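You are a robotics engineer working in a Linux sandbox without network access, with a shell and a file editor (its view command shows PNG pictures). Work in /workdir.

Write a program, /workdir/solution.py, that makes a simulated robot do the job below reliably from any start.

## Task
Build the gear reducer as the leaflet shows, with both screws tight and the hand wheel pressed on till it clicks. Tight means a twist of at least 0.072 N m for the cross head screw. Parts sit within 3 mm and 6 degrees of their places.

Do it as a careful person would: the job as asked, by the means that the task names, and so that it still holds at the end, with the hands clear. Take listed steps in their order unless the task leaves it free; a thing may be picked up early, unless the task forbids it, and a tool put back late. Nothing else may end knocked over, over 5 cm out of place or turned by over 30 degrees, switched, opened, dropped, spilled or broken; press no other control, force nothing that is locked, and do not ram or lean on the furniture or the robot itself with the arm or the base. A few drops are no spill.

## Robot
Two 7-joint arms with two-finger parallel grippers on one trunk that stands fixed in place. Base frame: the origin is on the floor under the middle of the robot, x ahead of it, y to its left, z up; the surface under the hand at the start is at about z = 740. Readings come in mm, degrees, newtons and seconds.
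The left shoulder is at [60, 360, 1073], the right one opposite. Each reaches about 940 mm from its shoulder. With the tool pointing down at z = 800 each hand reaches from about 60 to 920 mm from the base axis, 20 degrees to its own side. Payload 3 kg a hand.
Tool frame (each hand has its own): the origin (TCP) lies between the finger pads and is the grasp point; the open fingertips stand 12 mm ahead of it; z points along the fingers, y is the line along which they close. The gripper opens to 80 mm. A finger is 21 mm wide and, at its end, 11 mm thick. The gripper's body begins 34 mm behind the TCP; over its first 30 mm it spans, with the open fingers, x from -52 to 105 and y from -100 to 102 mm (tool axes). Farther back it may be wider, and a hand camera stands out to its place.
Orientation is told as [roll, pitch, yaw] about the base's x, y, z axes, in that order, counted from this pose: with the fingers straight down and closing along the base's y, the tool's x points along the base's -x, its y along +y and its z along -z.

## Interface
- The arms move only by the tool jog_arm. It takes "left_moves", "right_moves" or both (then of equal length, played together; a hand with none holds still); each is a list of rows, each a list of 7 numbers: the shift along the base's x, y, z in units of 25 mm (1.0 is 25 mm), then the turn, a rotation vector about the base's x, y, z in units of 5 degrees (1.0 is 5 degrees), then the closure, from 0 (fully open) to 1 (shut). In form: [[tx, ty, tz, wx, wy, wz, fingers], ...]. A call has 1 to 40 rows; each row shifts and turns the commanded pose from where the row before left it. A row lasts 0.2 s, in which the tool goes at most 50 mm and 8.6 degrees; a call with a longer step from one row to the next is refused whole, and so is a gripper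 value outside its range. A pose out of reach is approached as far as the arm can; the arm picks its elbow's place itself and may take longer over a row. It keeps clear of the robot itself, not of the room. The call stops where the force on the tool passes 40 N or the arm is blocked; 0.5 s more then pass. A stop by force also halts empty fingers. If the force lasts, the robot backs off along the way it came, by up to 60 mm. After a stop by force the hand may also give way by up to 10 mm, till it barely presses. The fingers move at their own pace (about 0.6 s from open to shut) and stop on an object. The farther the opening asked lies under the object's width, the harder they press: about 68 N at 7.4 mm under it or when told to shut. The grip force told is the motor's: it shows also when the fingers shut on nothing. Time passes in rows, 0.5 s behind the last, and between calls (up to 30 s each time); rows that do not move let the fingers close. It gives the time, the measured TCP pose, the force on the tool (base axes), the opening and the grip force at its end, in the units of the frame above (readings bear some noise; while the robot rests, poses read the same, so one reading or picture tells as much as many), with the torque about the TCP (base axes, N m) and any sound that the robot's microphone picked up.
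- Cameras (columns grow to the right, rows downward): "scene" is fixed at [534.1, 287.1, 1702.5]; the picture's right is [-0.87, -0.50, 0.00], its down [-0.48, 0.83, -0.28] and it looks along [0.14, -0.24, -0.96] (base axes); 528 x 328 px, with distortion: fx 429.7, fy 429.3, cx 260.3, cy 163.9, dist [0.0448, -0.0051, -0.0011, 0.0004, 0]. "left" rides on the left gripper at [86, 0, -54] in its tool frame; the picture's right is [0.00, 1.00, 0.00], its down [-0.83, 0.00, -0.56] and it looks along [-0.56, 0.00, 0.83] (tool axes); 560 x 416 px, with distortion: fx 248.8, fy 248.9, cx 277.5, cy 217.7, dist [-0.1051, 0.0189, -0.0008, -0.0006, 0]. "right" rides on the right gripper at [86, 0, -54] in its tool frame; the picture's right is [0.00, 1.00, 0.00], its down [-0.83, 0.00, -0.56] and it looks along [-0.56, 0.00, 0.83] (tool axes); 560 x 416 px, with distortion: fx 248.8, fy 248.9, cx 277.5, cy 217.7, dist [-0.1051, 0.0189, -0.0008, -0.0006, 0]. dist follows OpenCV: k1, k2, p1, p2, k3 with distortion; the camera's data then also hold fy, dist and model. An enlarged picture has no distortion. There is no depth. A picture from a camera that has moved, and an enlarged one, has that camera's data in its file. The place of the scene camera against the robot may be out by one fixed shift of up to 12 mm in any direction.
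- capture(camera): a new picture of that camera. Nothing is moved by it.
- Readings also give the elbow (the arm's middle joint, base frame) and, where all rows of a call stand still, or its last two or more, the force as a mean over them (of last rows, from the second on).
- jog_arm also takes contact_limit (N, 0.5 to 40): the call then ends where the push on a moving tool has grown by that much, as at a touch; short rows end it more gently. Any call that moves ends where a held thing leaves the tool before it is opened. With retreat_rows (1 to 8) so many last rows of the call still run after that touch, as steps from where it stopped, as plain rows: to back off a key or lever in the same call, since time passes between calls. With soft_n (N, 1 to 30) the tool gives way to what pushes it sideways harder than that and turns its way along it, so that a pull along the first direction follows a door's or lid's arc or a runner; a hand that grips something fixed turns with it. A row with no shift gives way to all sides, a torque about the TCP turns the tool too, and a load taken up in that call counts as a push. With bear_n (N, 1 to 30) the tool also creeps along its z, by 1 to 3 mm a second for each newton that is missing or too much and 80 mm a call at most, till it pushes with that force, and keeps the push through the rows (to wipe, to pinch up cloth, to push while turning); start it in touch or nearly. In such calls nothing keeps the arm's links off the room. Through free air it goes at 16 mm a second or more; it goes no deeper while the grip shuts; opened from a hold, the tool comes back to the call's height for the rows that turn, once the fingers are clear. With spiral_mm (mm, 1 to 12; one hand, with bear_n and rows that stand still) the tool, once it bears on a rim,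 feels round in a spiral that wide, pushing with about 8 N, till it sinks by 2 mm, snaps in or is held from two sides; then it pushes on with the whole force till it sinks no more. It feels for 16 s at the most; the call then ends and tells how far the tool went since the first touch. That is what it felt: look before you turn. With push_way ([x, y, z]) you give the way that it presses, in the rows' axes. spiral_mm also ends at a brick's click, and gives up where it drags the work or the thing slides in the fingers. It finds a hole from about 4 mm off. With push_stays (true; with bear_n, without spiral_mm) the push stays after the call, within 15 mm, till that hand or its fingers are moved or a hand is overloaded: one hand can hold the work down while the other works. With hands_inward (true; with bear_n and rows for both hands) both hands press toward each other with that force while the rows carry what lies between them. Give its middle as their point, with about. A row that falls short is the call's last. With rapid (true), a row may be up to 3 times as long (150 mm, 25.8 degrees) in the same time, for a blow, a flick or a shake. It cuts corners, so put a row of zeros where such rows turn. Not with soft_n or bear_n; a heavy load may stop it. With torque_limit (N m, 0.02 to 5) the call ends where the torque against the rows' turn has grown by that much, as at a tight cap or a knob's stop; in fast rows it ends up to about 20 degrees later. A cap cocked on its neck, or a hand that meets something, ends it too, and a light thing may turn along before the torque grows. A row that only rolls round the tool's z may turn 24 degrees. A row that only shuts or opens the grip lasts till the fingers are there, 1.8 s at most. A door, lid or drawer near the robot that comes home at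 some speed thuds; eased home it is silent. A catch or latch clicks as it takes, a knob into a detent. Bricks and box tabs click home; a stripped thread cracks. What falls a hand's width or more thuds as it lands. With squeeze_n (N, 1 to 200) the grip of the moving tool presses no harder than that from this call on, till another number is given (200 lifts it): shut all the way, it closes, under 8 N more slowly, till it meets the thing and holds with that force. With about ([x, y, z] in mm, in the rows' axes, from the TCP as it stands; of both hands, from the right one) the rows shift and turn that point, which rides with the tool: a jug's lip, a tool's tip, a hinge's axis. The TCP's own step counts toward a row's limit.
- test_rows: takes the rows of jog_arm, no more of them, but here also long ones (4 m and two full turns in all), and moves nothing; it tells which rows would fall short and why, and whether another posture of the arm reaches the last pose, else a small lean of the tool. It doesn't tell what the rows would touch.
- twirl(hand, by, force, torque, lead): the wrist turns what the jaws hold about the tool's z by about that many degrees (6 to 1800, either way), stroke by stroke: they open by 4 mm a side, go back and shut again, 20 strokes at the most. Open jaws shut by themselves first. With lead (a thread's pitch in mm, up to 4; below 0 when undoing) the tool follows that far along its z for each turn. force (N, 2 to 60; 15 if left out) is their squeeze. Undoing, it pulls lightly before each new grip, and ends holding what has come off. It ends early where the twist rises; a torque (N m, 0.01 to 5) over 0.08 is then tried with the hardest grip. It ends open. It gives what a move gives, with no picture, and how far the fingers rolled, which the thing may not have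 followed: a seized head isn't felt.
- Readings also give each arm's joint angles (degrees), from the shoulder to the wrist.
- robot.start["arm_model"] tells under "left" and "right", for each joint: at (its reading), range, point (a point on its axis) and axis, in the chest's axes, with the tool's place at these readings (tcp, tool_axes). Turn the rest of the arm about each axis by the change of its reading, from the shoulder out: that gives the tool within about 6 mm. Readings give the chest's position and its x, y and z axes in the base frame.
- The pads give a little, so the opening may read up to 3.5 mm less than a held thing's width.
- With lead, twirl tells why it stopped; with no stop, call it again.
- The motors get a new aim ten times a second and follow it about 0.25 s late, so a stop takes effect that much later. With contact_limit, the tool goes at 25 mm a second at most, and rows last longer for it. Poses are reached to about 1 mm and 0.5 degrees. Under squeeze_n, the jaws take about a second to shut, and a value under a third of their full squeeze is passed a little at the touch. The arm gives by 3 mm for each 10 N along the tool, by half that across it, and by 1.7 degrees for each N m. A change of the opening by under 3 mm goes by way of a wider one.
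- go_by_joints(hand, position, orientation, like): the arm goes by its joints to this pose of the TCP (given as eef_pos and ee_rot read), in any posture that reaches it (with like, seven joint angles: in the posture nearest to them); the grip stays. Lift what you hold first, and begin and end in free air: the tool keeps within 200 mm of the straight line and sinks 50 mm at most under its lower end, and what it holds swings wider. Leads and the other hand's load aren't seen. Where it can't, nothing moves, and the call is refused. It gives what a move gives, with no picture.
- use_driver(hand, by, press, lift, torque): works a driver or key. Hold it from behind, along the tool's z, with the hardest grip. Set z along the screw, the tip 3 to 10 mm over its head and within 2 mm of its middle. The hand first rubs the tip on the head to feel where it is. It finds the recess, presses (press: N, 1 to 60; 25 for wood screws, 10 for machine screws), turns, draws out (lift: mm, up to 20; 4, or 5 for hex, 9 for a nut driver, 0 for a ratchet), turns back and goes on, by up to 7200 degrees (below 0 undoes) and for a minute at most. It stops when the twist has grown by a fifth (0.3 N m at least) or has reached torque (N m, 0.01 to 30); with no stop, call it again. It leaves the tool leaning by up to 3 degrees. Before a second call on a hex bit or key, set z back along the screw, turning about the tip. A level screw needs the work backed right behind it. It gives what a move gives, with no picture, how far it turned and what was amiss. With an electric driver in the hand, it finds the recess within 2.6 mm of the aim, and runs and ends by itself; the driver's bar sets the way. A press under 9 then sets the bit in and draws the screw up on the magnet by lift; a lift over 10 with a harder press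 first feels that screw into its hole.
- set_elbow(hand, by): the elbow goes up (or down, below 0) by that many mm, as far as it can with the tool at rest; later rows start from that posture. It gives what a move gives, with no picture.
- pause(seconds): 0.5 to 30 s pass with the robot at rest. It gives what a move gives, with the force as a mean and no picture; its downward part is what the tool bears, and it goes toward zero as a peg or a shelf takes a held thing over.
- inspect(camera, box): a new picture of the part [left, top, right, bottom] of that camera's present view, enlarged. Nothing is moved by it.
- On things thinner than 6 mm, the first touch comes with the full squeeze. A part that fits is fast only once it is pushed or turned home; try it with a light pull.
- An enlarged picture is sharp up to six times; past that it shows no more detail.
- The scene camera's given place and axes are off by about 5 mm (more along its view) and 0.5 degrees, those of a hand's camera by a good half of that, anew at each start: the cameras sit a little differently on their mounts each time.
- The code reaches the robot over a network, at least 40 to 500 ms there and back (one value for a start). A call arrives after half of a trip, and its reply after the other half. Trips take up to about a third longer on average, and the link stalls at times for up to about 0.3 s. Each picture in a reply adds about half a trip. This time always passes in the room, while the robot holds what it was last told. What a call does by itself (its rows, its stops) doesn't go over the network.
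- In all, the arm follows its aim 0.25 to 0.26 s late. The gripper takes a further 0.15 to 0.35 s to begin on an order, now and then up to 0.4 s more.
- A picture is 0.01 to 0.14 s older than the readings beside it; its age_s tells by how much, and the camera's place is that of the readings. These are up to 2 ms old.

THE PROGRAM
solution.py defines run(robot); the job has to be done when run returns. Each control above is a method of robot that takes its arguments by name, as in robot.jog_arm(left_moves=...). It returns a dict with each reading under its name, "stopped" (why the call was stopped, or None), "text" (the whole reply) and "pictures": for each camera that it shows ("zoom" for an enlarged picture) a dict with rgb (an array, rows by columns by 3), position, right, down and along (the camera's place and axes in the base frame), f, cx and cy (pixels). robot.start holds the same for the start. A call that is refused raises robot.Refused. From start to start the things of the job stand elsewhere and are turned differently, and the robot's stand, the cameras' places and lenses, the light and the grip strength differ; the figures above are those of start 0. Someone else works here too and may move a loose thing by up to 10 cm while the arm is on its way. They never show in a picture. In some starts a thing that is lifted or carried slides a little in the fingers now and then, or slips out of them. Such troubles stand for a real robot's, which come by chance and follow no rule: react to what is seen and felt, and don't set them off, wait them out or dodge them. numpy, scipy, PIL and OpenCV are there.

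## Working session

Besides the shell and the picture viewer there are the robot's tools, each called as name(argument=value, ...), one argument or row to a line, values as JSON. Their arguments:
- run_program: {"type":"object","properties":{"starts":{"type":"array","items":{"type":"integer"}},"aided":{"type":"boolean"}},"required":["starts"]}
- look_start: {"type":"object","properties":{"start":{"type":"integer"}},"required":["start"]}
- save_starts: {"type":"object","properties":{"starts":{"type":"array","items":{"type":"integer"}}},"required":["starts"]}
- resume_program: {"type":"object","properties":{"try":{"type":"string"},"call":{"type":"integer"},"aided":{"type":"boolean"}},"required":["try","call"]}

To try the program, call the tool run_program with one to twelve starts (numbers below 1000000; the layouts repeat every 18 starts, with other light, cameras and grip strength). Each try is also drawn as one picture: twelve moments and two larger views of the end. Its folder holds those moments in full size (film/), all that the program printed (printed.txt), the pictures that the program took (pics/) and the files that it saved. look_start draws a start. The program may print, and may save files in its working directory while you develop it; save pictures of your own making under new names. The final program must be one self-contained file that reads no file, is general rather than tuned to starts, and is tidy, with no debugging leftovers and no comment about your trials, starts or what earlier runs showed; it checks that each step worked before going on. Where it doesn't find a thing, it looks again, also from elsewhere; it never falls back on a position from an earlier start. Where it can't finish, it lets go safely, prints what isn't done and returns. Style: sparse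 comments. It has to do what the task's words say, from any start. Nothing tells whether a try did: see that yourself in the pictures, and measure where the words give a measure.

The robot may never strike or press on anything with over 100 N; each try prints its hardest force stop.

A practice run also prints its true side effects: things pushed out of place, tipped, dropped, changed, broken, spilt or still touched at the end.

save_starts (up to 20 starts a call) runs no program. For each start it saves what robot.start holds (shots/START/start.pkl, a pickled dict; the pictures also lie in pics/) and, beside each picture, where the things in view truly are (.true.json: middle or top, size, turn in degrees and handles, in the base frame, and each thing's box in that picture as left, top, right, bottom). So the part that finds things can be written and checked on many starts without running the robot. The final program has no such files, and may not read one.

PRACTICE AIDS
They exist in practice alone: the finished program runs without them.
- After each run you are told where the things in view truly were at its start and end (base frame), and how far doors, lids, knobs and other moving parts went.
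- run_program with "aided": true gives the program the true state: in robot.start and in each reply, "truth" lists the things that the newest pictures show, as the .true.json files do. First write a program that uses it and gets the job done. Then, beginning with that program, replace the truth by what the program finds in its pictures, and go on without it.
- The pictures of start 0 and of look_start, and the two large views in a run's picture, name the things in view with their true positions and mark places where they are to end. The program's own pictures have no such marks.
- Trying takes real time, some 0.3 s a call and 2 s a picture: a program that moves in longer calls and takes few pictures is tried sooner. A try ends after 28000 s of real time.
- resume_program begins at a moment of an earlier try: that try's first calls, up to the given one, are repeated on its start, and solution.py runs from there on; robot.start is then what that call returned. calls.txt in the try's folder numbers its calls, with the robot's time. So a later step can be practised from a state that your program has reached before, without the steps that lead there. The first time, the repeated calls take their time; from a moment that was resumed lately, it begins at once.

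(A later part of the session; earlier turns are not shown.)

View /tmp/s.png

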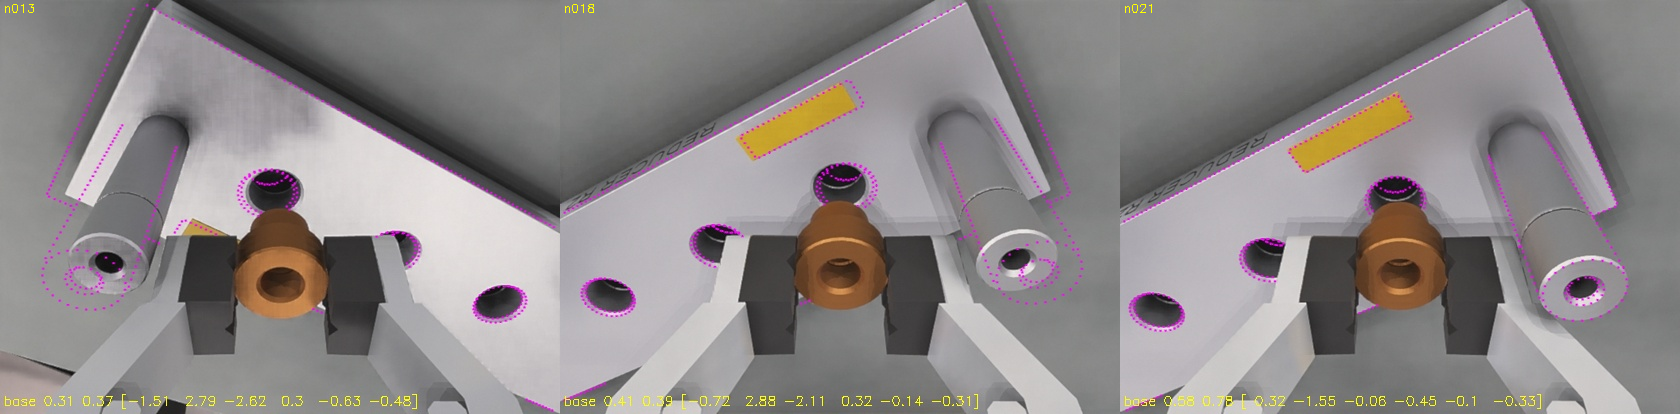

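```bash
cd /workdir; ls; wc -l src/*; cat build.sh; cat src/a_geom.py
```

```text
__pycache__
build.sh
dev.py
dv.py
exp.py
exp0.py
exp1.py
exp2.py
exp_head.py
exp_tail.py
he.pkl
lg.sh
lib0.py
pics
runs
sheet.py
shots
solution.py
src
start0
sv.py
t1.py
t10.py
t11.py
t12.py
t13.py
t14.py
t15.py
t16.py
t17.py
t2.py
t3.py
t4.py
t5.py
t6.py
t7.py
t8.py
t9.py
tab.py
  352 src/a_geom.py
  169 src/b_parts.py
  163 src/c_arm.py
  151 src/d_cell.py
  221 src/e_find.py
  316 src/f_job.py
 1372 total
#!/bin/bash
cd /workdir; cat src/[a-y]_*.py dev.py > solution.py
if [ -n "$2" ]; then echo "STATE = '$(base64 -w0 $2)'" >> solution.py; else echo "STATE = None" >> solution.py; fi
cat ${1:-exp.py} >> solution.py; python3 -m py_compile solution.py
import functools
import itertools

import cv2
import numpy as np
from scipy import ndimage
from scipy.spatial import cKDTree
from scipy.spatial.transform import Rotation

TABLE = 740.0
UP = np.array([0.0, 0.0, 1.0])
DOWNWARD = np.diag([-1.0, 1.0, -1.0])


# ---------------------------------------------------------------- geometry

def rot(vector):
    return Rotation.from_rotvec(np.asarray(vector, float), degrees=True).as_matrix()


def rotvec(matrix):
    return Rotation.from_matrix(matrix[:3, :3]).as_rotvec(degrees=True)


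def frame(place=(0, 0, 0), turn=None):
    pose = np.eye(4)
    pose[:3, 3] = place
    if turn is not None:
        pose[:3, :3] = turn if np.ndim(turn) == 2 else rot([0, 0, turn])
    return pose


def inv(pose):
    return np.linalg.inv(pose)


def carry(pose, points):
    return np.asarray(points, float) @ pose[:3, :3].T + pose[:3, 3]


def shifted(pose, by):
    return frame(by) @ pose


def nudged(pose, step):
    """The pose shifted by step[:3] and turned about its own origin by step[3:], in the outer axes."""
    return frame(pose[:3, 3] + step[:3], rot(step[3:]) @ pose[:3, :3])


def difference(a, b):
    return np.r_[a[:3, 3] - b[:3, 3], rotvec(a[:3, :3] @ b[:3, :3].T)]


def yaw_of(pose):
    return np.degrees(np.arctan2(pose[1, 0], pose[0, 0]))


def lean_of(pose):
    return np.degrees(np.arccos(np.clip(pose[2, 2], -1, 1)))


def wrap(angle, period=360.0):
    return (angle + period / 2) % period - period / 2


def norm(vector):
    return float(np.linalg.norm(vector))


def polar(radius, degrees):
    angle = np.radians(degrees)
    return np.stack([radius * np.cos(angle), radius * np.sin(angle)], -1)


# ---------------------------------------------------------------- shapes

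class Round:
    """A body of revolution; the profile lists (z, radius) from the bottom up."""

    def __init__(self, profile, at=(0, 0), rims=None):
        self.z, self.r = np.array(profile, float).T
        self.at = np.array(at, float)
        self.rims = range(len(profile)) if rims is None else rims

    def contains(self, points):
        z = points[..., 2]
        away = np.hypot(points[..., 0] - self.at[0], points[..., 1] - self.at[1])
        return away < np.interp(z, self.z, self.r, left=0, right=0)

    def lines(self, eye, pitch, hollow):
        for i in self.rims:
            count = max(16, int(2 * np.pi * self.r[i] / pitch))
            angles = np.arange(count) * 360 / count
            yield (np.c_[self.at + polar(self.r[i], angles), np.full(count, self.z[i])],
                   np.c_[polar(1, angles + 90), np.zeros(count)])
        toward = eye[:2] - self.at
        for i in range(len(self.z) - 1):
            if not hollow and self.r[i] == self.r[i + 1] and norm(toward) > 2 * self.r[i]:
                middle = np.degrees(np.arctan2(toward[1], toward[0]))
                half = np.degrees(np.arccos(self.r[i] / norm(toward)))
                for side in self.at + polar(self.r[i], np.array([middle - half, middle + half])):
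                    yield segment([*side, self.z[i]], [*side, self.z[i + 1]], pitch)


class Prism:
    """An upright prism whose outline can be seen whole from its middle."""

    def __init__(self, outline, low, high, at=(0, 0), levels=None, uprights=True):
        self.at = np.array(at, float)
        self.outline = np.array(outline, float)
        self.low, self.high, self.uprights = low, high, uprights
        self.levels = (low, high) if levels is None else levels
        after = np.roll(self.outline, -1, 0)
        dense = np.concatenate([np.linspace(a, b, 60) for a, b in zip(self.outline, after)])
        self.reach = np.interp(np.linspace(-np.pi, np.pi, 1441), np.arctan2(dense[:, 1], dense[:, 0]),
                               np.hypot(*dense.T), period=2 * np.pi)

    def contains(self, points):
        x, y, z = points[..., 0] - self.at[0], points[..., 1] - self.at[1], points[..., 2]
        reach = self.reach[np.rint(np.arctan2(y, x) * 720 / np.pi + 720).astype(int)]
        return (z > self.low) & (z < self.high) & (np.hypot(x, y) < reach)

    def lines(self, eye, pitch, hollow):
        corners = self.outline + self.at
        for a, b in zip(corners, np.roll(corners, -1, 0)):
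            for z in self.levels:
                yield segment([*a, z], [*b, z], pitch)
            if self.uprights:
                yield segment([*a, self.low], [*a, self.high], pitch)


class Strokes:
    """Free lines that only count as edges."""

    def __init__(self, pairs):
        self.pairs = pairs

    def lines(self, eye, pitch, hollow):
        return [segment(a, b, pitch) for a, b in self.pairs]


def segment(a, b, pitch):
    a, b = np.array(a, float), np.array(b, float)
    count = max(1, int(norm(b - a) / pitch))
    share = (np.arange(count) + 0.5)[:, None] / count
    return a + share * (b - a), np.tile((b - a) / norm(b - a), (count, 1))


def rectangle(length, width):
    return np.array([[1, 1], [-1, 1], [-1, -1], [1, -1]]) * [length / 2, width / 2]


def hexagon(across, turn=0.0):
    return polar(across / np.sqrt(3), np.arange(6) * 60 + turn)


class Shape:
    def __init__(self, bodies, holes=(), marks=(), pitch=1.0):
        self.bodies, self.holes, self.marks, self.pitch = bodies, holes, marks, pitch

    def contains(self, points):
        inside = np.zeros(points.shape[:-1], bool)
        for body in self.bodies:
            inside |= body.contains(points)
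        for hole in self.holes:
            inside[inside] = ~hole.contains(points[inside])
        return inside

    def edges(self, eye):
        lines = [line for group in (self.bodies, self.holes, self.marks) for item in group
                 for line in item.lines(eye, self.pitch, group is self.holes)]
        return [np.concatenate(part) for part in zip(*lines)]


class Group:
    """Shapes that keep their places among each other, given as (shape, pose) pairs."""

    def __init__(self, members):
        self.members = members

    def contains(self, points):
        return np.any([shape.contains(carry(inv(pose), points)) for shape, pose in self.members], 0)

    def edges(self, eye):
        lines = [(pose, *shape.edges(carry(inv(pose), eye))) for shape, pose in self.members]
        return (np.concatenate([carry(pose, points) for pose, points, _ in lines]),
                np.concatenate([ways @ pose[:3, :3].T for pose, _, ways in lines]))


RAY = np.r_[0.5:6:0.5, 6:30:1.0, 30:170:2.5]


def unhidden(points, eye, scene):
    """Which points can be seen from the eye past the (shape, pose) pairs of the scene."""
    way = eye - points
    way /= np.linalg.norm(way, axis=1, keepdims=True)
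    seen = np.ones(len(points), bool)
    for shape, pose in scene:
        back = inv(pose)
        rays = carry(back, points[seen])[:, None] + (way[seen] @ back[:3, :3].T)[:, None] * RAY[:, None]
        seen[seen] = ~shape.contains(rays).any(1)
    return seen


# ---------------------------------------------------------------- pictures

class View:
    """A picture without distortion, and the pose of the camera that took it."""

    def __init__(self, picture, pose=None):
        self.f, self.centre = picture["f"], np.array([picture["cx"], picture["cy"]])
        self.rgb = np.ascontiguousarray(picture["rgb"])
        if picture.get("dist") is not None:
            lens = np.array([[self.f, 0, picture["cx"]], [0, picture["fy"], picture["cy"]], [0, 0, 1]])
            self.rgb = cv2.undistort(self.rgb, lens, np.array(picture["dist"], float))
        if pose is None:
            pose = frame(picture["position"], np.array([picture[k] for k in ("right", "down", "along")]).T)
        self.pose = pose
        self.size = np.array(self.rgb.shape[1::-1])
        self.tone = cv2.GaussianBlur(self.rgb.astype(np.float32) + 25, (0, 0), 0.7)

    @property
    def eye(self):
        return self.pose[:3, 3]

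    def project(self, points):
        local = (points - self.eye) @ self.pose[:3, :3]
        return self.centre + self.f * local[..., :2] / np.maximum(local[..., 2:], 1)

    def ground(self, pixels, z):
        flat = (np.asarray(pixels, float) - self.centre) / self.f
        way = np.concatenate([flat, np.ones(flat.shape[:-1] + (1,))], -1) @ self.pose[:3, :3].T
        return self.eye + way * (z - self.eye[2]) / way[..., 2:]

    def shows(self, pixels, margin=3):
        return ((pixels > margin) & (pixels < self.size - 1 - margin)).all(-1)

    def scale(self, point):
        return self.f / ((point - self.eye) @ self.pose[:3, 2])

    def sample(self, pixels, image=None):
        image = self.tone if image is None else image
        flat = pixels.reshape(-1, 2).astype(np.float32)
        rows = np.resize(flat, (len(flat) // 4096 + 1, 4096, 2))
        values = cv2.remap(image, rows, None, cv2.INTER_LINEAR, borderMode=cv2.BORDER_REPLICATE)
        return values.reshape(-1, *image.shape[2:])[:len(flat)].reshape(pixels.shape[:-1] + image.shape[2:])


def outline(view, shape, pose, scene=()):
    """The shape's edge points that the view shows, and their directions, in the shape's frame."""
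    points, ways = shape.edges(carry(inv(pose), view.eye))
    world = carry(pose, points)
    keep = view.shows(view.project(world))
    keep[keep] = unhidden(world[keep], view.eye, [(shape, pose), *scene])
    return points[keep], ways[keep]


def across(view, pose, points, ways):
    pixels = view.project(carry(pose, points))
    along = view.project(carry(pose, points + 0.05 * ways)) - pixels
    along /= np.linalg.norm(along, axis=1, keepdims=True) + 1e-9
    return pixels, np.c_[-along[:, 1], along[:, 0]]


def nearest_edges(view, pixels, normals, reach):
    """Offset along each normal to the likeliest edge in the picture, and that edge's strength."""
    steps = np.arange(-np.ceil(reach) - 1.5, np.ceil(reach) + 2, 0.5)
    line = pixels[:, None] + steps[:, None] * normals[:, None]
    aside = normals[:, None, ::-1] * [1, -1]
    tone = sum(view.sample(line + k * aside) for k in (-1.2, 0, 1.2)) / 3
    slope = np.linalg.norm((tone[:, 2:] - tone[:, :-2]) / tone.mean(1, keepdims=True), axis=2)
    before, middle, after = slope[:, :-2], slope[:, 1:-1], slope[:, 2:]
    peaks = (middle > before) & (middle >= after)
    best = np.argmax(peaks * np.sqrt(middle) * np.exp(-(steps[2:-2] / reach) ** 2), 1)
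    before, middle, after, peaks = (a[np.arange(len(best)), best] for a in (before, middle, after, peaks))
    offset = steps[2:-2][best] + 0.25 * (after - before) / np.maximum(2 * middle - before - after, 1e-6)
    return offset * peaks, middle * peaks


class Fit:
    def __init__(self, pose, support, spread):
        self.pose, self.support, self.spread = pose, support, spread


def fit(views, shape, pose, slack, scene=(), reach=2.0, pivot=(0, 0, 0), expect=None):
    """Fits the shape's edges to the pictures; slack tells how far the pivot may be off (mm, degrees)."""
    back = frame(-np.asarray(pivot, float))
    start, pose = (pose if expect is None else expect) @ frame(pivot), pose @ frame(pivot)
    prior = np.diag(1 / np.square(np.asarray(slack, float)))
    for stage, window in enumerate(np.geomspace(reach, min(reach, 0.3), 8)):
        if stage % 3 == 0:
            seen = [outline(view, shape, pose @ back, scene) for view in views]
        terms = []
        for view, (points, ways) in zip(views, seen):
            if len(points) < 8:
                continue
            points = points - pivot
            pixels, normals = across(view, pose, points, ways)
            width = max(2.0, window * view.scale(pose[:3, 3]))
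            offset, strength = nearest_edges(view, pixels, normals, width)
            slopes = np.stack([((view.project(carry(nudged(pose, step), points)) - pixels) * normals).sum(1)
                               for step in np.eye(6) * 0.01], 1) / 0.01
            terms.append((slopes, offset, strength, np.full(len(offset), width)))
        if not terms:
            return Fit(pose @ back, 0.0, np.asarray(slack, float))
        slopes, offset, strength, width = (np.concatenate(part) for part in zip(*terms))
        step = np.zeros(6)
        for _ in range(4):
            miss = offset - slopes @ step
            weight = np.clip(strength / 0.1, 0, 1) / (1 + (3 * miss / width) ** 2) * 4 / width ** 2
            hessian = slopes.T @ (slopes * weight[:, None]) + prior
            step = np.linalg.solve(hessian, slopes.T @ (weight * offset) - prior @ difference(pose, start))
        pose = nudged(pose, step)
    support = np.mean((np.abs(miss) < 0.5 * width) & (strength > 0.025))
    return Fit(pose @ back, support, np.sqrt(np.diag(np.linalg.inv(hessian))))


def edge_maps(view, blur):
    """For twelve directions, how clearly an edge runs across that direction at each pixel."""
    tone = np.log(cv2.GaussianBlur(view.tone, (0, 0), blur))
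    gx, gy = (cv2.Sobel(tone, cv2.CV_32F, *order) * (np.hypot(blur, 1) / 8) for order in ((1, 0), (0, 1)))
    xx, xy, yy = (gx * gx).sum(2), (gx * gy).sum(2), (gy * gy).sum(2)
    sizes = [np.sqrt(np.maximum(c * c * xx + 2 * c * s * xy + s * s * yy, 0))
             for c, s in polar(1, np.arange(12) * 15).astype(np.float32)]
    return [(sizes[i] - sizes[i - 6]) / (sizes[i] + sizes[i - 6] + 0.04) for i in range(12)]


def search(view, shape, poses, radius, scene=(), grain=0.5, level=True):
    """Slides each pose's outline over the picture, up to radius mm; gives (score, pose), best first."""
    scale = view.scale(poses[0][:3, 3])
    blur = max(0.8, grain * scale)
    stride = max(1, int(blur * 0.8))
    span = int(np.ceil(radius * scale / stride)) * stride
    maps = [np.pad(m, span) for m in edge_maps(view, blur)]
    found = []
    for pose in poses:
        points, ways = outline(view, shape, pose, scene)
        if len(points) < 8:
            continue
        every = 1 + len(points) // 500
        pixels, normals = across(view, pose, points[::every], ways[::every])
        kinds = np.rint(np.arctan2(normals[:, 1], normals[:, 0]) * 12 / np.pi).astype(int) % 12
        score = sum(maps[k][v:v + 2 * span + 1:stride, u:u + 2 * span + 1:stride]
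                    for (u, v), k in zip(np.rint(pixels).astype(int), kinds)) / len(kinds)
        slide = np.array(np.unravel_index(np.argmax(score), score.shape))[::-1] * stride - span
        middle = carry(pose, points.mean(0))
        if level:
            shift = view.ground(view.project(middle) + slide, middle[2]) - middle
        else:
            shift = view.pose[:3, :2] @ slide / view.scale(middle)
        found.append((float(score.max()), shifted(pose, shift)))
    return sorted(found, key=lambda entry: -entry[0]) or [(0.0, poses[0])]
```

```bash
cd /workdir; cat src/b_parts.py src/c_arm.py
```

```text
# ---------------------------------------------------------------- the kit

PLATE, POST_TOP, FLANGE_TOP = 13.6, 59.0, 21.3
AXLES = (-46.3, -6.0, 34.3)
POSTS = (-80.0, 80.0)
HOLDER_SLOTS = (-86.0, -43.0, 0.0, 43.0, 86.0)


def teeth(count, phase):
    """Outline of an involute gear of module 2."""
    radii = np.array([count - 2.5, count - 0.7, count + 0.7, count + 2.0])
    roll = np.arccos(np.minimum(1, count * np.cos(np.radians(20)) / radii))
    half = np.degrees((np.pi / 2 - 0.05) / count + 0.0149 - np.tan(roll) + roll)
    return np.concatenate([polar(np.r_[radii, radii[::-1]], np.r_[-half, half[::-1]] + (k + phase) * 360 / count)
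                           for k in range(count)])


def bore(radius, chamfer, low, high, at=(0, 0)):
    return Round([(low, radius + chamfer), (low + chamfer, radius), (high - chamfer, radius),
                  (high, radius + chamfer)], at)


def flat(outline, z, at=(0, 0)):
    return Prism(outline, z, z, at, levels=[z], uprights=False)


def gear_shape(wheels, height):
    bodies = [Prism(teeth(count, phase), low, high, uprights=False) for count, phase, low, high in wheels]
    bodies.append(Round([(bodies[-1].high, 9.5), (height - 0.4, 9.5), (height, 9.1)], rims=[0, 2]))
    return Shape(bodies, [Prism(hexagon(10.8, 30), 0, height, uprights=False)], pitch=0.8)


def shaft_shape(length):
    return Shape([Round([(0, 3), (1, 4), (12, 4)], rims=[0, 1]), Prism(hexagon(10, 30), 12, 49),
                  Round([(49, 4), (length - 1, 4), (length, 3)], rims=[1, 2])], pitch=0.6)


class Kind:
    """A sort of part: it stands on its origin, and the pads take it at grip_z, that far ahead of the TCP."""

    def __init__(self, name, shape, width=0.0, grip_z=0.0, ahead=0.0, period=0.0, flats=None):
        self.name, self.shape, self.width, self.period = name, shape, width, period
        self.grip, self.ahead, self.flats = np.array([0.0, 0.0, grip_z]), ahead, flats
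        points = np.concatenate([shape.edges(np.array(eye))[0] for eye in ([900, 0, 0], [0, 900, 0])])
        self.cloud = points[np.unique(np.rint(points / 2.5), axis=0, return_index=True)[1]]
        self.height, self.radius = points[:, 2].max(), np.hypot(*points[:, :2].T).max()
        self.middle = np.array([0.0, 0.0, self.height / 2])
        self.size = np.hypot(2 * self.radius, self.height)
        self.seen_at = 14.0 if period == 360 else self.height / 2
        self.turns = [0] if period in (0, 360) else np.arange(0, period, 3.0 if period > 60 else 6.0)


BASE = Kind("base", Shape(
    [Prism(rectangle(192, 60), 0, PLATE, levels=[PLATE], uprights=False),
     *[Round([(PLATE, 7), (POST_TOP - 0.4, 7), (POST_TOP, 6.6)], (x, 0), rims=[2]) for x in POSTS]],
    [*[bore(6.95, 0.8, -1, PLATE, (x, 0)) for x in AXLES], *[bore(2.4, 0.6, 45, POST_TOP, (x, 0)) for x in POSTS]],
    [flat(rectangle(30.6, 7.5), PLATE, (AXLES[0], -22.7))], pitch=1.5), period=360)
HOLDER = Kind("holder", Shape([Prism(rectangle(210, 50), 0, 16)], pitch=2.0), period=360)
REST = Kind("bridge rest", Shape(
    [Prism(rectangle(134, 40), 0, 3), *[Prism(rectangle(10, 38), 3, 14, (x, 0)) for x in (-62, 62)]], pitch=2.0),
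    period=180)
BUSH = Kind("bush", Shape(
    [Round([(0, 6.3), (0.6, 6.9), (9, 6.9), (9, 9.6), (9.4, 10), (16.3, 10), (16.7, 9.6)], rims=[0, 1, 4, 5, 6])],
    [bore(4.25, 0.8, 0, 16.7)], pitch=0.5), 20, 13.0, 9.0)
INPUT_SHAFT = Kind("input shaft", shaft_shape(78), 10, 44.0, 4.0, 60, range(30, 360, 60))
SHORT_SHAFT = Kind("short shaft", shaft_shape(60), 10, 42.0, 3.0, 60, range(30, 360, 60))
SPACER = Kind("spacer", Shape(
    [Round([(0, 9.1), (0.4, 9.5), (13.1, 9.5), (13.5, 9.1)])], [bore(6.2, 0.8, 0, 13.5)], pitch=0.5), 19, 9.0, 7.0)
DOUBLE_GEAR = Kind("double gear", gear_shape([(26, 0.5, 0, 10), (14, 0, 10, 24)], 35), 19, 30.5, 7.5, 180)
PINION = Kind("pinion", gear_shape([(14, 0, 0, 10)], 35), 19, 29.5, 6.0, 180)
OUTPUT_GEAR = Kind("output gear", gear_shape([(26, 0.5, 0, 10)], 21.75), 19, 17.0, 7.0, 180)
BRIDGE = Kind("bridge", Shape(
    [Prism(rectangle(179.5, 25.6), 0, 8)],
    [*[bore(4.3, 1.2, 0, 8, (x, 0)) for x in AXLES], *[bore(2.75, 1.2, 0, 8, (x, 0)) for x in POSTS]],
    [flat(rectangle(31, 5.5), 8, (AXLES[0], -9.8))]), 26, 4.0, 4.0, 360, (0, 180))
SCREW = Kind("screw", Shape(
    [Round([(0, 2), (0.5, 2.5), (12, 2.5), (12, 4.5), (15.15, 4.5), (16, 3.65)], rims=[0, 3, 4, 5])],
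    [Round([(13, 0.1), (16, 2.9)], rims=[1])], pitch=0.3), 9, 14.0, 7.5)
SOCKET = Shape([], marks=[flat(hexagon(10.8, 30), 0)], pitch=0.4)
WHEEL = Kind("hand wheel", Shape(
    [Round([(0, 14.8), (16.2, 14.8), (18, 13.1)])], [bore(4, 0.8, 0, 14)], pitch=0.6), 30, 10.0, 5.0)

GEARS = (DOUBLE_GEAR, PINION, OUTPUT_GEAR)

# Logarithms of lightness, red over green and blue over green, each against the bare table.
COLOURS = {BASE: (0.22, 0.02, 0.03), HOLDER: (-0.4, 0.01, 0.04), BRIDGE: (-0.32, -0.22, 0.41),
           BUSH: (-0.28, 0.31, -0.3), SPACER: (-0.85, 0.02, 0.01), PINION: (-0.3, 0.18, -0.72),
           DOUBLE_GEAR: (0.14, 0.04, -0.02), OUTPUT_GEAR: (-0.48, -0.38, -0.25), WHEEL: (-0.44, 0.75, -0.02),
           INPUT_SHAFT: (-0.85, 0.02, 0.02), SHORT_SHAFT: (-0.1, 0.02, 0.035), SCREW: (-0.1, 0.02, 0.035)}


class Part:
    """One thing of the kit. Its pose is counted from the part it rides on, and is None while not known."""

    def __init__(self, kind, pose=None, host=None):
        self.kind, self.local, self.host = kind, pose, host

    @property
    def known(self):
        return self.local is not None and (self.host is None or self.host.known)

    def forget(self):
        self.local = self.host = None

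    @property
    def pose(self):
        return self.local if self.host is None else self.host.pose @ self.local

    @pose.setter
    def pose(self, pose):
        self.local = pose if self.host is None else inv(self.host.pose) @ pose

    @property
    def middle(self):
        return carry(self.pose, self.kind.middle)


# ---------------------------------------------------------------- the hand

MOUNT = frame([86, 0, -54], np.array([[0, 1, 0], [-0.827, 0, -0.5622], [-0.5622, 0, 0.827]]).T)


def finger_edges(opening):
    """The edges of fingers and palm that the hand's own camera sees, in the tool frame."""
    strokes = [((8.6, 9.4, -4.9), (8.6, 9.4, 8.7)), ((8.6, 14.3, -4.9), (8.6, 14.3, 8.7)),
               ((8.6, 1, 9.66), (8.6, 13.3, 9.66)), ((-9.3, 1, -5.2), (-9.3, 6.5, -5.2)),
               ((7.6, 8, -5.9), (-8.3, 8, -5.9)), ((10.15, 17.4, -10.35), (10.15, 25.2, -22.35)),
               ((-10.35, 11, -10.35), (-10.35, 17.3, -22.35))]
    both = [(np.array(pair) + [0, opening / 2, 0]) * [1, side, 1] for pair in strokes for side in (-1, 1)]
    return Shape([], marks=[Strokes([*both, ((16.65, -45, -35.1), (16.65, 45, -35.1))])], pitch=0.7)


@functools.lru_cache
def hand_boxes(opening):
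    """Rows of (low, high) corners in the tool frame: the two fingers first, then the rest of the hand."""
    finger = np.array([[[-10.5, 0, -6], [10.5, 14.5, 8.5]], [[-6.5, 0, 8.5], [6.5, 14.5, 12]],
                       [[-10.5, 8, -15], [10.5, 21, -6]], [[-10.5, 12, -35], [10.5, 27, -15]]]) + [0, opening / 2, 0]
    rest = [[[-33, -104, -130], [33, 104, -33.5]], [[-54, -22, -130], [-20, 22, -43]],
            [[68, -26, -130], [107, 26, -52]], [[33, -26, -130], [107, 26, -62]]]
    return np.concatenate([finger, np.sort(finger * [1, -1, 1], axis=1), rest])


class Hand:
    """The hand as something that hides things from a camera."""

    def __init__(self, opening):
        self.boxes = np.concatenate([hand_boxes(opening)[:8], [[[-18, -102, -70], [18, 102, -34]]]])

    def contains(self, points):
        return np.any([((points > low) & (points < high)).all(-1) for low, high in self.boxes], 0)


CORNERS = np.array([[i, j, k] for i in (0, 1) for j in (0, 1) for k in (0, 1)])


def clearance(tool, boxes, cloud):
    """The least distance from the boxes of a hand at that pose to the points, up to 15 mm."""
    local, least = (cloud - tool[:3, 3]) @ tool[:3, :3], 15.0
    for some in (boxes[:8], boxes[8:]):
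        near = local[((local > some[:, 0].min(0) - least) & (local < some[:, 1].max(0) + least)).all(1)][:, None]
        outside = np.maximum(some[:, 0] - near, near - some[:, 1])
        least = (np.linalg.norm(np.maximum(outside, 0), axis=2) + np.minimum(outside.max(2), 0)).min(initial=least)
    return least


def lowest(tool, boxes):
    return carry(tool, boxes[:, CORNERS, [0, 1, 2]].reshape(-1, 3))[:, 2].min()


class Trouble(Exception):
    """A step did not go as it should."""


def tool_turn(yaw, pitch=0.0, roll=0.0):
    return Rotation.from_euler("xyz", [roll, pitch, yaw], degrees=True).as_matrix() @ DOWNWARD


def split_turn(pose):
    """A tool's orientation as a heading, and a lean (rotation vector) that follows it."""
    lean = np.cross(-UP, pose[:3, 2])
    lean *= np.degrees(np.arctan2(norm(lean), -pose[2, 2])) / max(norm(lean), 1e-9)
    return yaw_of(rot(-lean) @ pose[:3, :3] @ DOWNWARD), lean


class Arm:
    def __init__(self, robot, name):
        self.robot, self.name, self.side = robot, name, 1 if name == "left" else -1
        self.shoulder = np.array([60.0, 360.0 * self.side, 1073.0])
        self.reply = robot.start
        self.lens = robot.start["pictures"][name]
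        self.pose, self.samples = self.measured(), 1
        self.closure = 0.0
        self.mount = MOUNT
        self.heard = ""
        self.part = self.hold = None

    def reading(self, what):
        return np.array(self.reply[f"{self.name}_{what}"], float)

    def measured(self):
        roll, pitch, yaw = self.reading("ee_rot")
        return frame(self.reading("eef_pos"), tool_turn(yaw, pitch, roll))

    @property
    def opening(self):
        return float(self.reading("opening"))

    @property
    def loaded(self):
        return self.part is not None and self.opening > self.part.kind.width / 2

    def bearing(self, pose):
        return np.degrees(np.arctan2(*(pose[:3, 3] - self.shoulder)[1::-1]))

    def twist(self, pose):
        """About what the last joint would read at that pose."""
        return wrap(self.side * (split_turn(pose)[0] - self.bearing(pose)) + 45) - 45

    def spare_reach(self, pose):
        axis = pose[:3, 2]
        wrist = pose[:3, 3] - 207 * axis - self.shoulder
        along = wrist @ axis
        return 719 - np.hypot(norm(wrist - along * axis) - 88, along)

    def reaches(self, pose, spare=5.0):
        return self.spare_reach(pose) > spare and -195 < self.twist(pose) < 100

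    def take_reply(self, reply, goal=None):
        """Readings are noisy, so the told pose is kept and drawn slowly toward them while they agree."""
        self.reply = reply
        self.heard += str(reply.get("heard") or "")
        measured = self.measured()
        if goal is not None and not reply["stopped"]:
            off = difference(measured, goal)
            load = norm(self.reading("force"))
            if norm(off[:3]) < 4 + 2.5 / self.samples + 0.35 * load and norm(off[3:]) < 1.5 + 0.1 * load:
                if load < 2 and norm(difference(goal, self.pose)) > 3:
                    self.samples = min(self.samples + 1, 8)
                    goal = nudged(goal, off / self.samples)
                self.pose = goal
                return True
        self.pose, self.samples = measured, 1
        return False

    def follow(self, poses, **options):
        """Runs through the poses, one a row; tells whether the last was reached."""
        for first in range(0, len(poses), 40):
            chain = [self.pose, *poses[first:first + 40]]
            rows = [[*map(float, difference(b, a) / [25, 25, 25, 5, 5, 5]), float(self.closure)]
                    for a, b in zip(chain, chain[1:])]
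            if not self.take_reply(self.robot.jog_arm(**{f"{self.name}_moves": rows}, **options), chain[-1]):
                return False
        return True

    def line(self, start, goal, pace=35.0, ease=True):
        """Poses along a straight line; the wrist turns the way that its range allows."""
        (yaw_a, lean_a), (_, lean_b) = split_turn(start), split_turn(goal)
        swing = self.side * (self.twist(goal) - self.twist(start)) + self.bearing(goal) - self.bearing(start)
        shift = goal[:3, 3] - start[:3, 3]
        rows = max(norm(shift) / pace, (abs(swing) + norm(lean_b - lean_a)) / min(7.5, pace / 2))
        speed = np.ones(max(1, int(np.ceil(rows))))
        if ease and rows > 0.6:
            speed = np.r_[0.4, speed, 0.4]
        return [frame(start[:3, 3] + s * shift, rot(lean_a + s * (lean_b - lean_a)) @ tool_turn(yaw_a + s * swing))
                for s in np.cumsum(speed) / speed.sum()]

    def move(self, *goals, pace=35.0, **options):
        poses = [self.pose]
        for goal in goals:
            poses += self.line(poses[-1], goal, pace, ease="contact_limit" not in options)
        return self.follow(poses[1:], **options)

    def go(self, *goals, pace=35.0):
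        if self.move(*goals, pace=pace):
            return
        near = not self.reply["stopped"] and norm(difference(self.pose, goals[-1])) < 15
        if not (near and self.move(goals[-1], pace=pace)):
            raise Trouble(f"the {self.name} hand did not get where it was sent")

    def rest(self, rows=3):
        self.follow([self.pose] * rows)
        return self.reading("force")

    def bear(self, force, rows=8, wiggle=0.0, spiral=0):
        """Presses straight down with that force and gives way to the sides; the held part may be wiggled."""
        part = self.pose @ inv(self.hold)
        turns = wiggle * np.sin(np.arange(1, rows + 1) * 4 * np.pi / rows)
        self.follow([part @ frame(turn=turn) @ self.hold for turn in turns], bear_n=force, push_way=[0, 0, -1],
                    **{"spiral_mm": spiral} if spiral else {"soft_n": 1})
        self.take_reply(self.reply)
        if not self.loaded:
            raise Trouble(f"the {self.part.kind.name} slipped out of the fingers")
        return self.reading("force")[2]

    def open_to(self, width):
        self.closure = float(np.clip(1 - width / 80, 0, 1))
        self.follow([self.pose] * 3)

    def shut(self, force):
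        self.closure = 1.0
        self.follow([self.pose] * 6, squeeze_n=force)

    def roll(self, angle, step, **options):
        count = int(np.ceil(abs(angle) / step))
        return self.follow([self.pose @ frame(turn=angle * (k + 1) / count) for k in range(count)], **options)

    def look(self, point=None, size=None, pose=None):
        """A picture of this hand's camera; enlarged so that size mm round the point fill it."""
        camera = (self.pose if pose is None else pose) @ self.mount
        if point is None:
            return View(self.robot.capture(camera=self.name)["pictures"][self.name], camera)
        lens = self.lens
        x, y, depth = carry(inv(camera), point)
        squared = (x * x + y * y) / depth ** 2
        scale = lens["f"] / depth * (1 + lens["dist"][0] * squared + lens["dist"][1] * squared ** 2)
        full = np.array(lens["rgb"].shape[1::-1])
        half = np.clip(size * scale / full[1], 1 / 6.5, 1) * full / 2
        middle = np.clip([lens["cx"] + scale * x, lens["cy"] + scale * y], half, full - half)
        box = [int(v) for v in np.rint(np.r_[middle - half, middle + half])]
        return View(self.robot.inspect(camera=self.name, box=box)["pictures"]["zoom"], camera)

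    def calibrate(self):
        """Finds how the camera sits on the hand from a picture of the fingers."""
        view = self.look([0, 0, -8], 75, np.eye(4))
        edges = finger_edges(self.opening)
        guesses = [frame(self.mount[:3, 2] * depth) for depth in range(-18, 19, 3)]
        found = fit([view], edges, search(view, edges, guesses, 8, level=False)[0][1], [5, 5, 5, 0.4, 0.4, 0.4])
        if found.support > 0.75:
            self.mount = inv(found.pose) @ self.mount
        return found.support > 0.75
```

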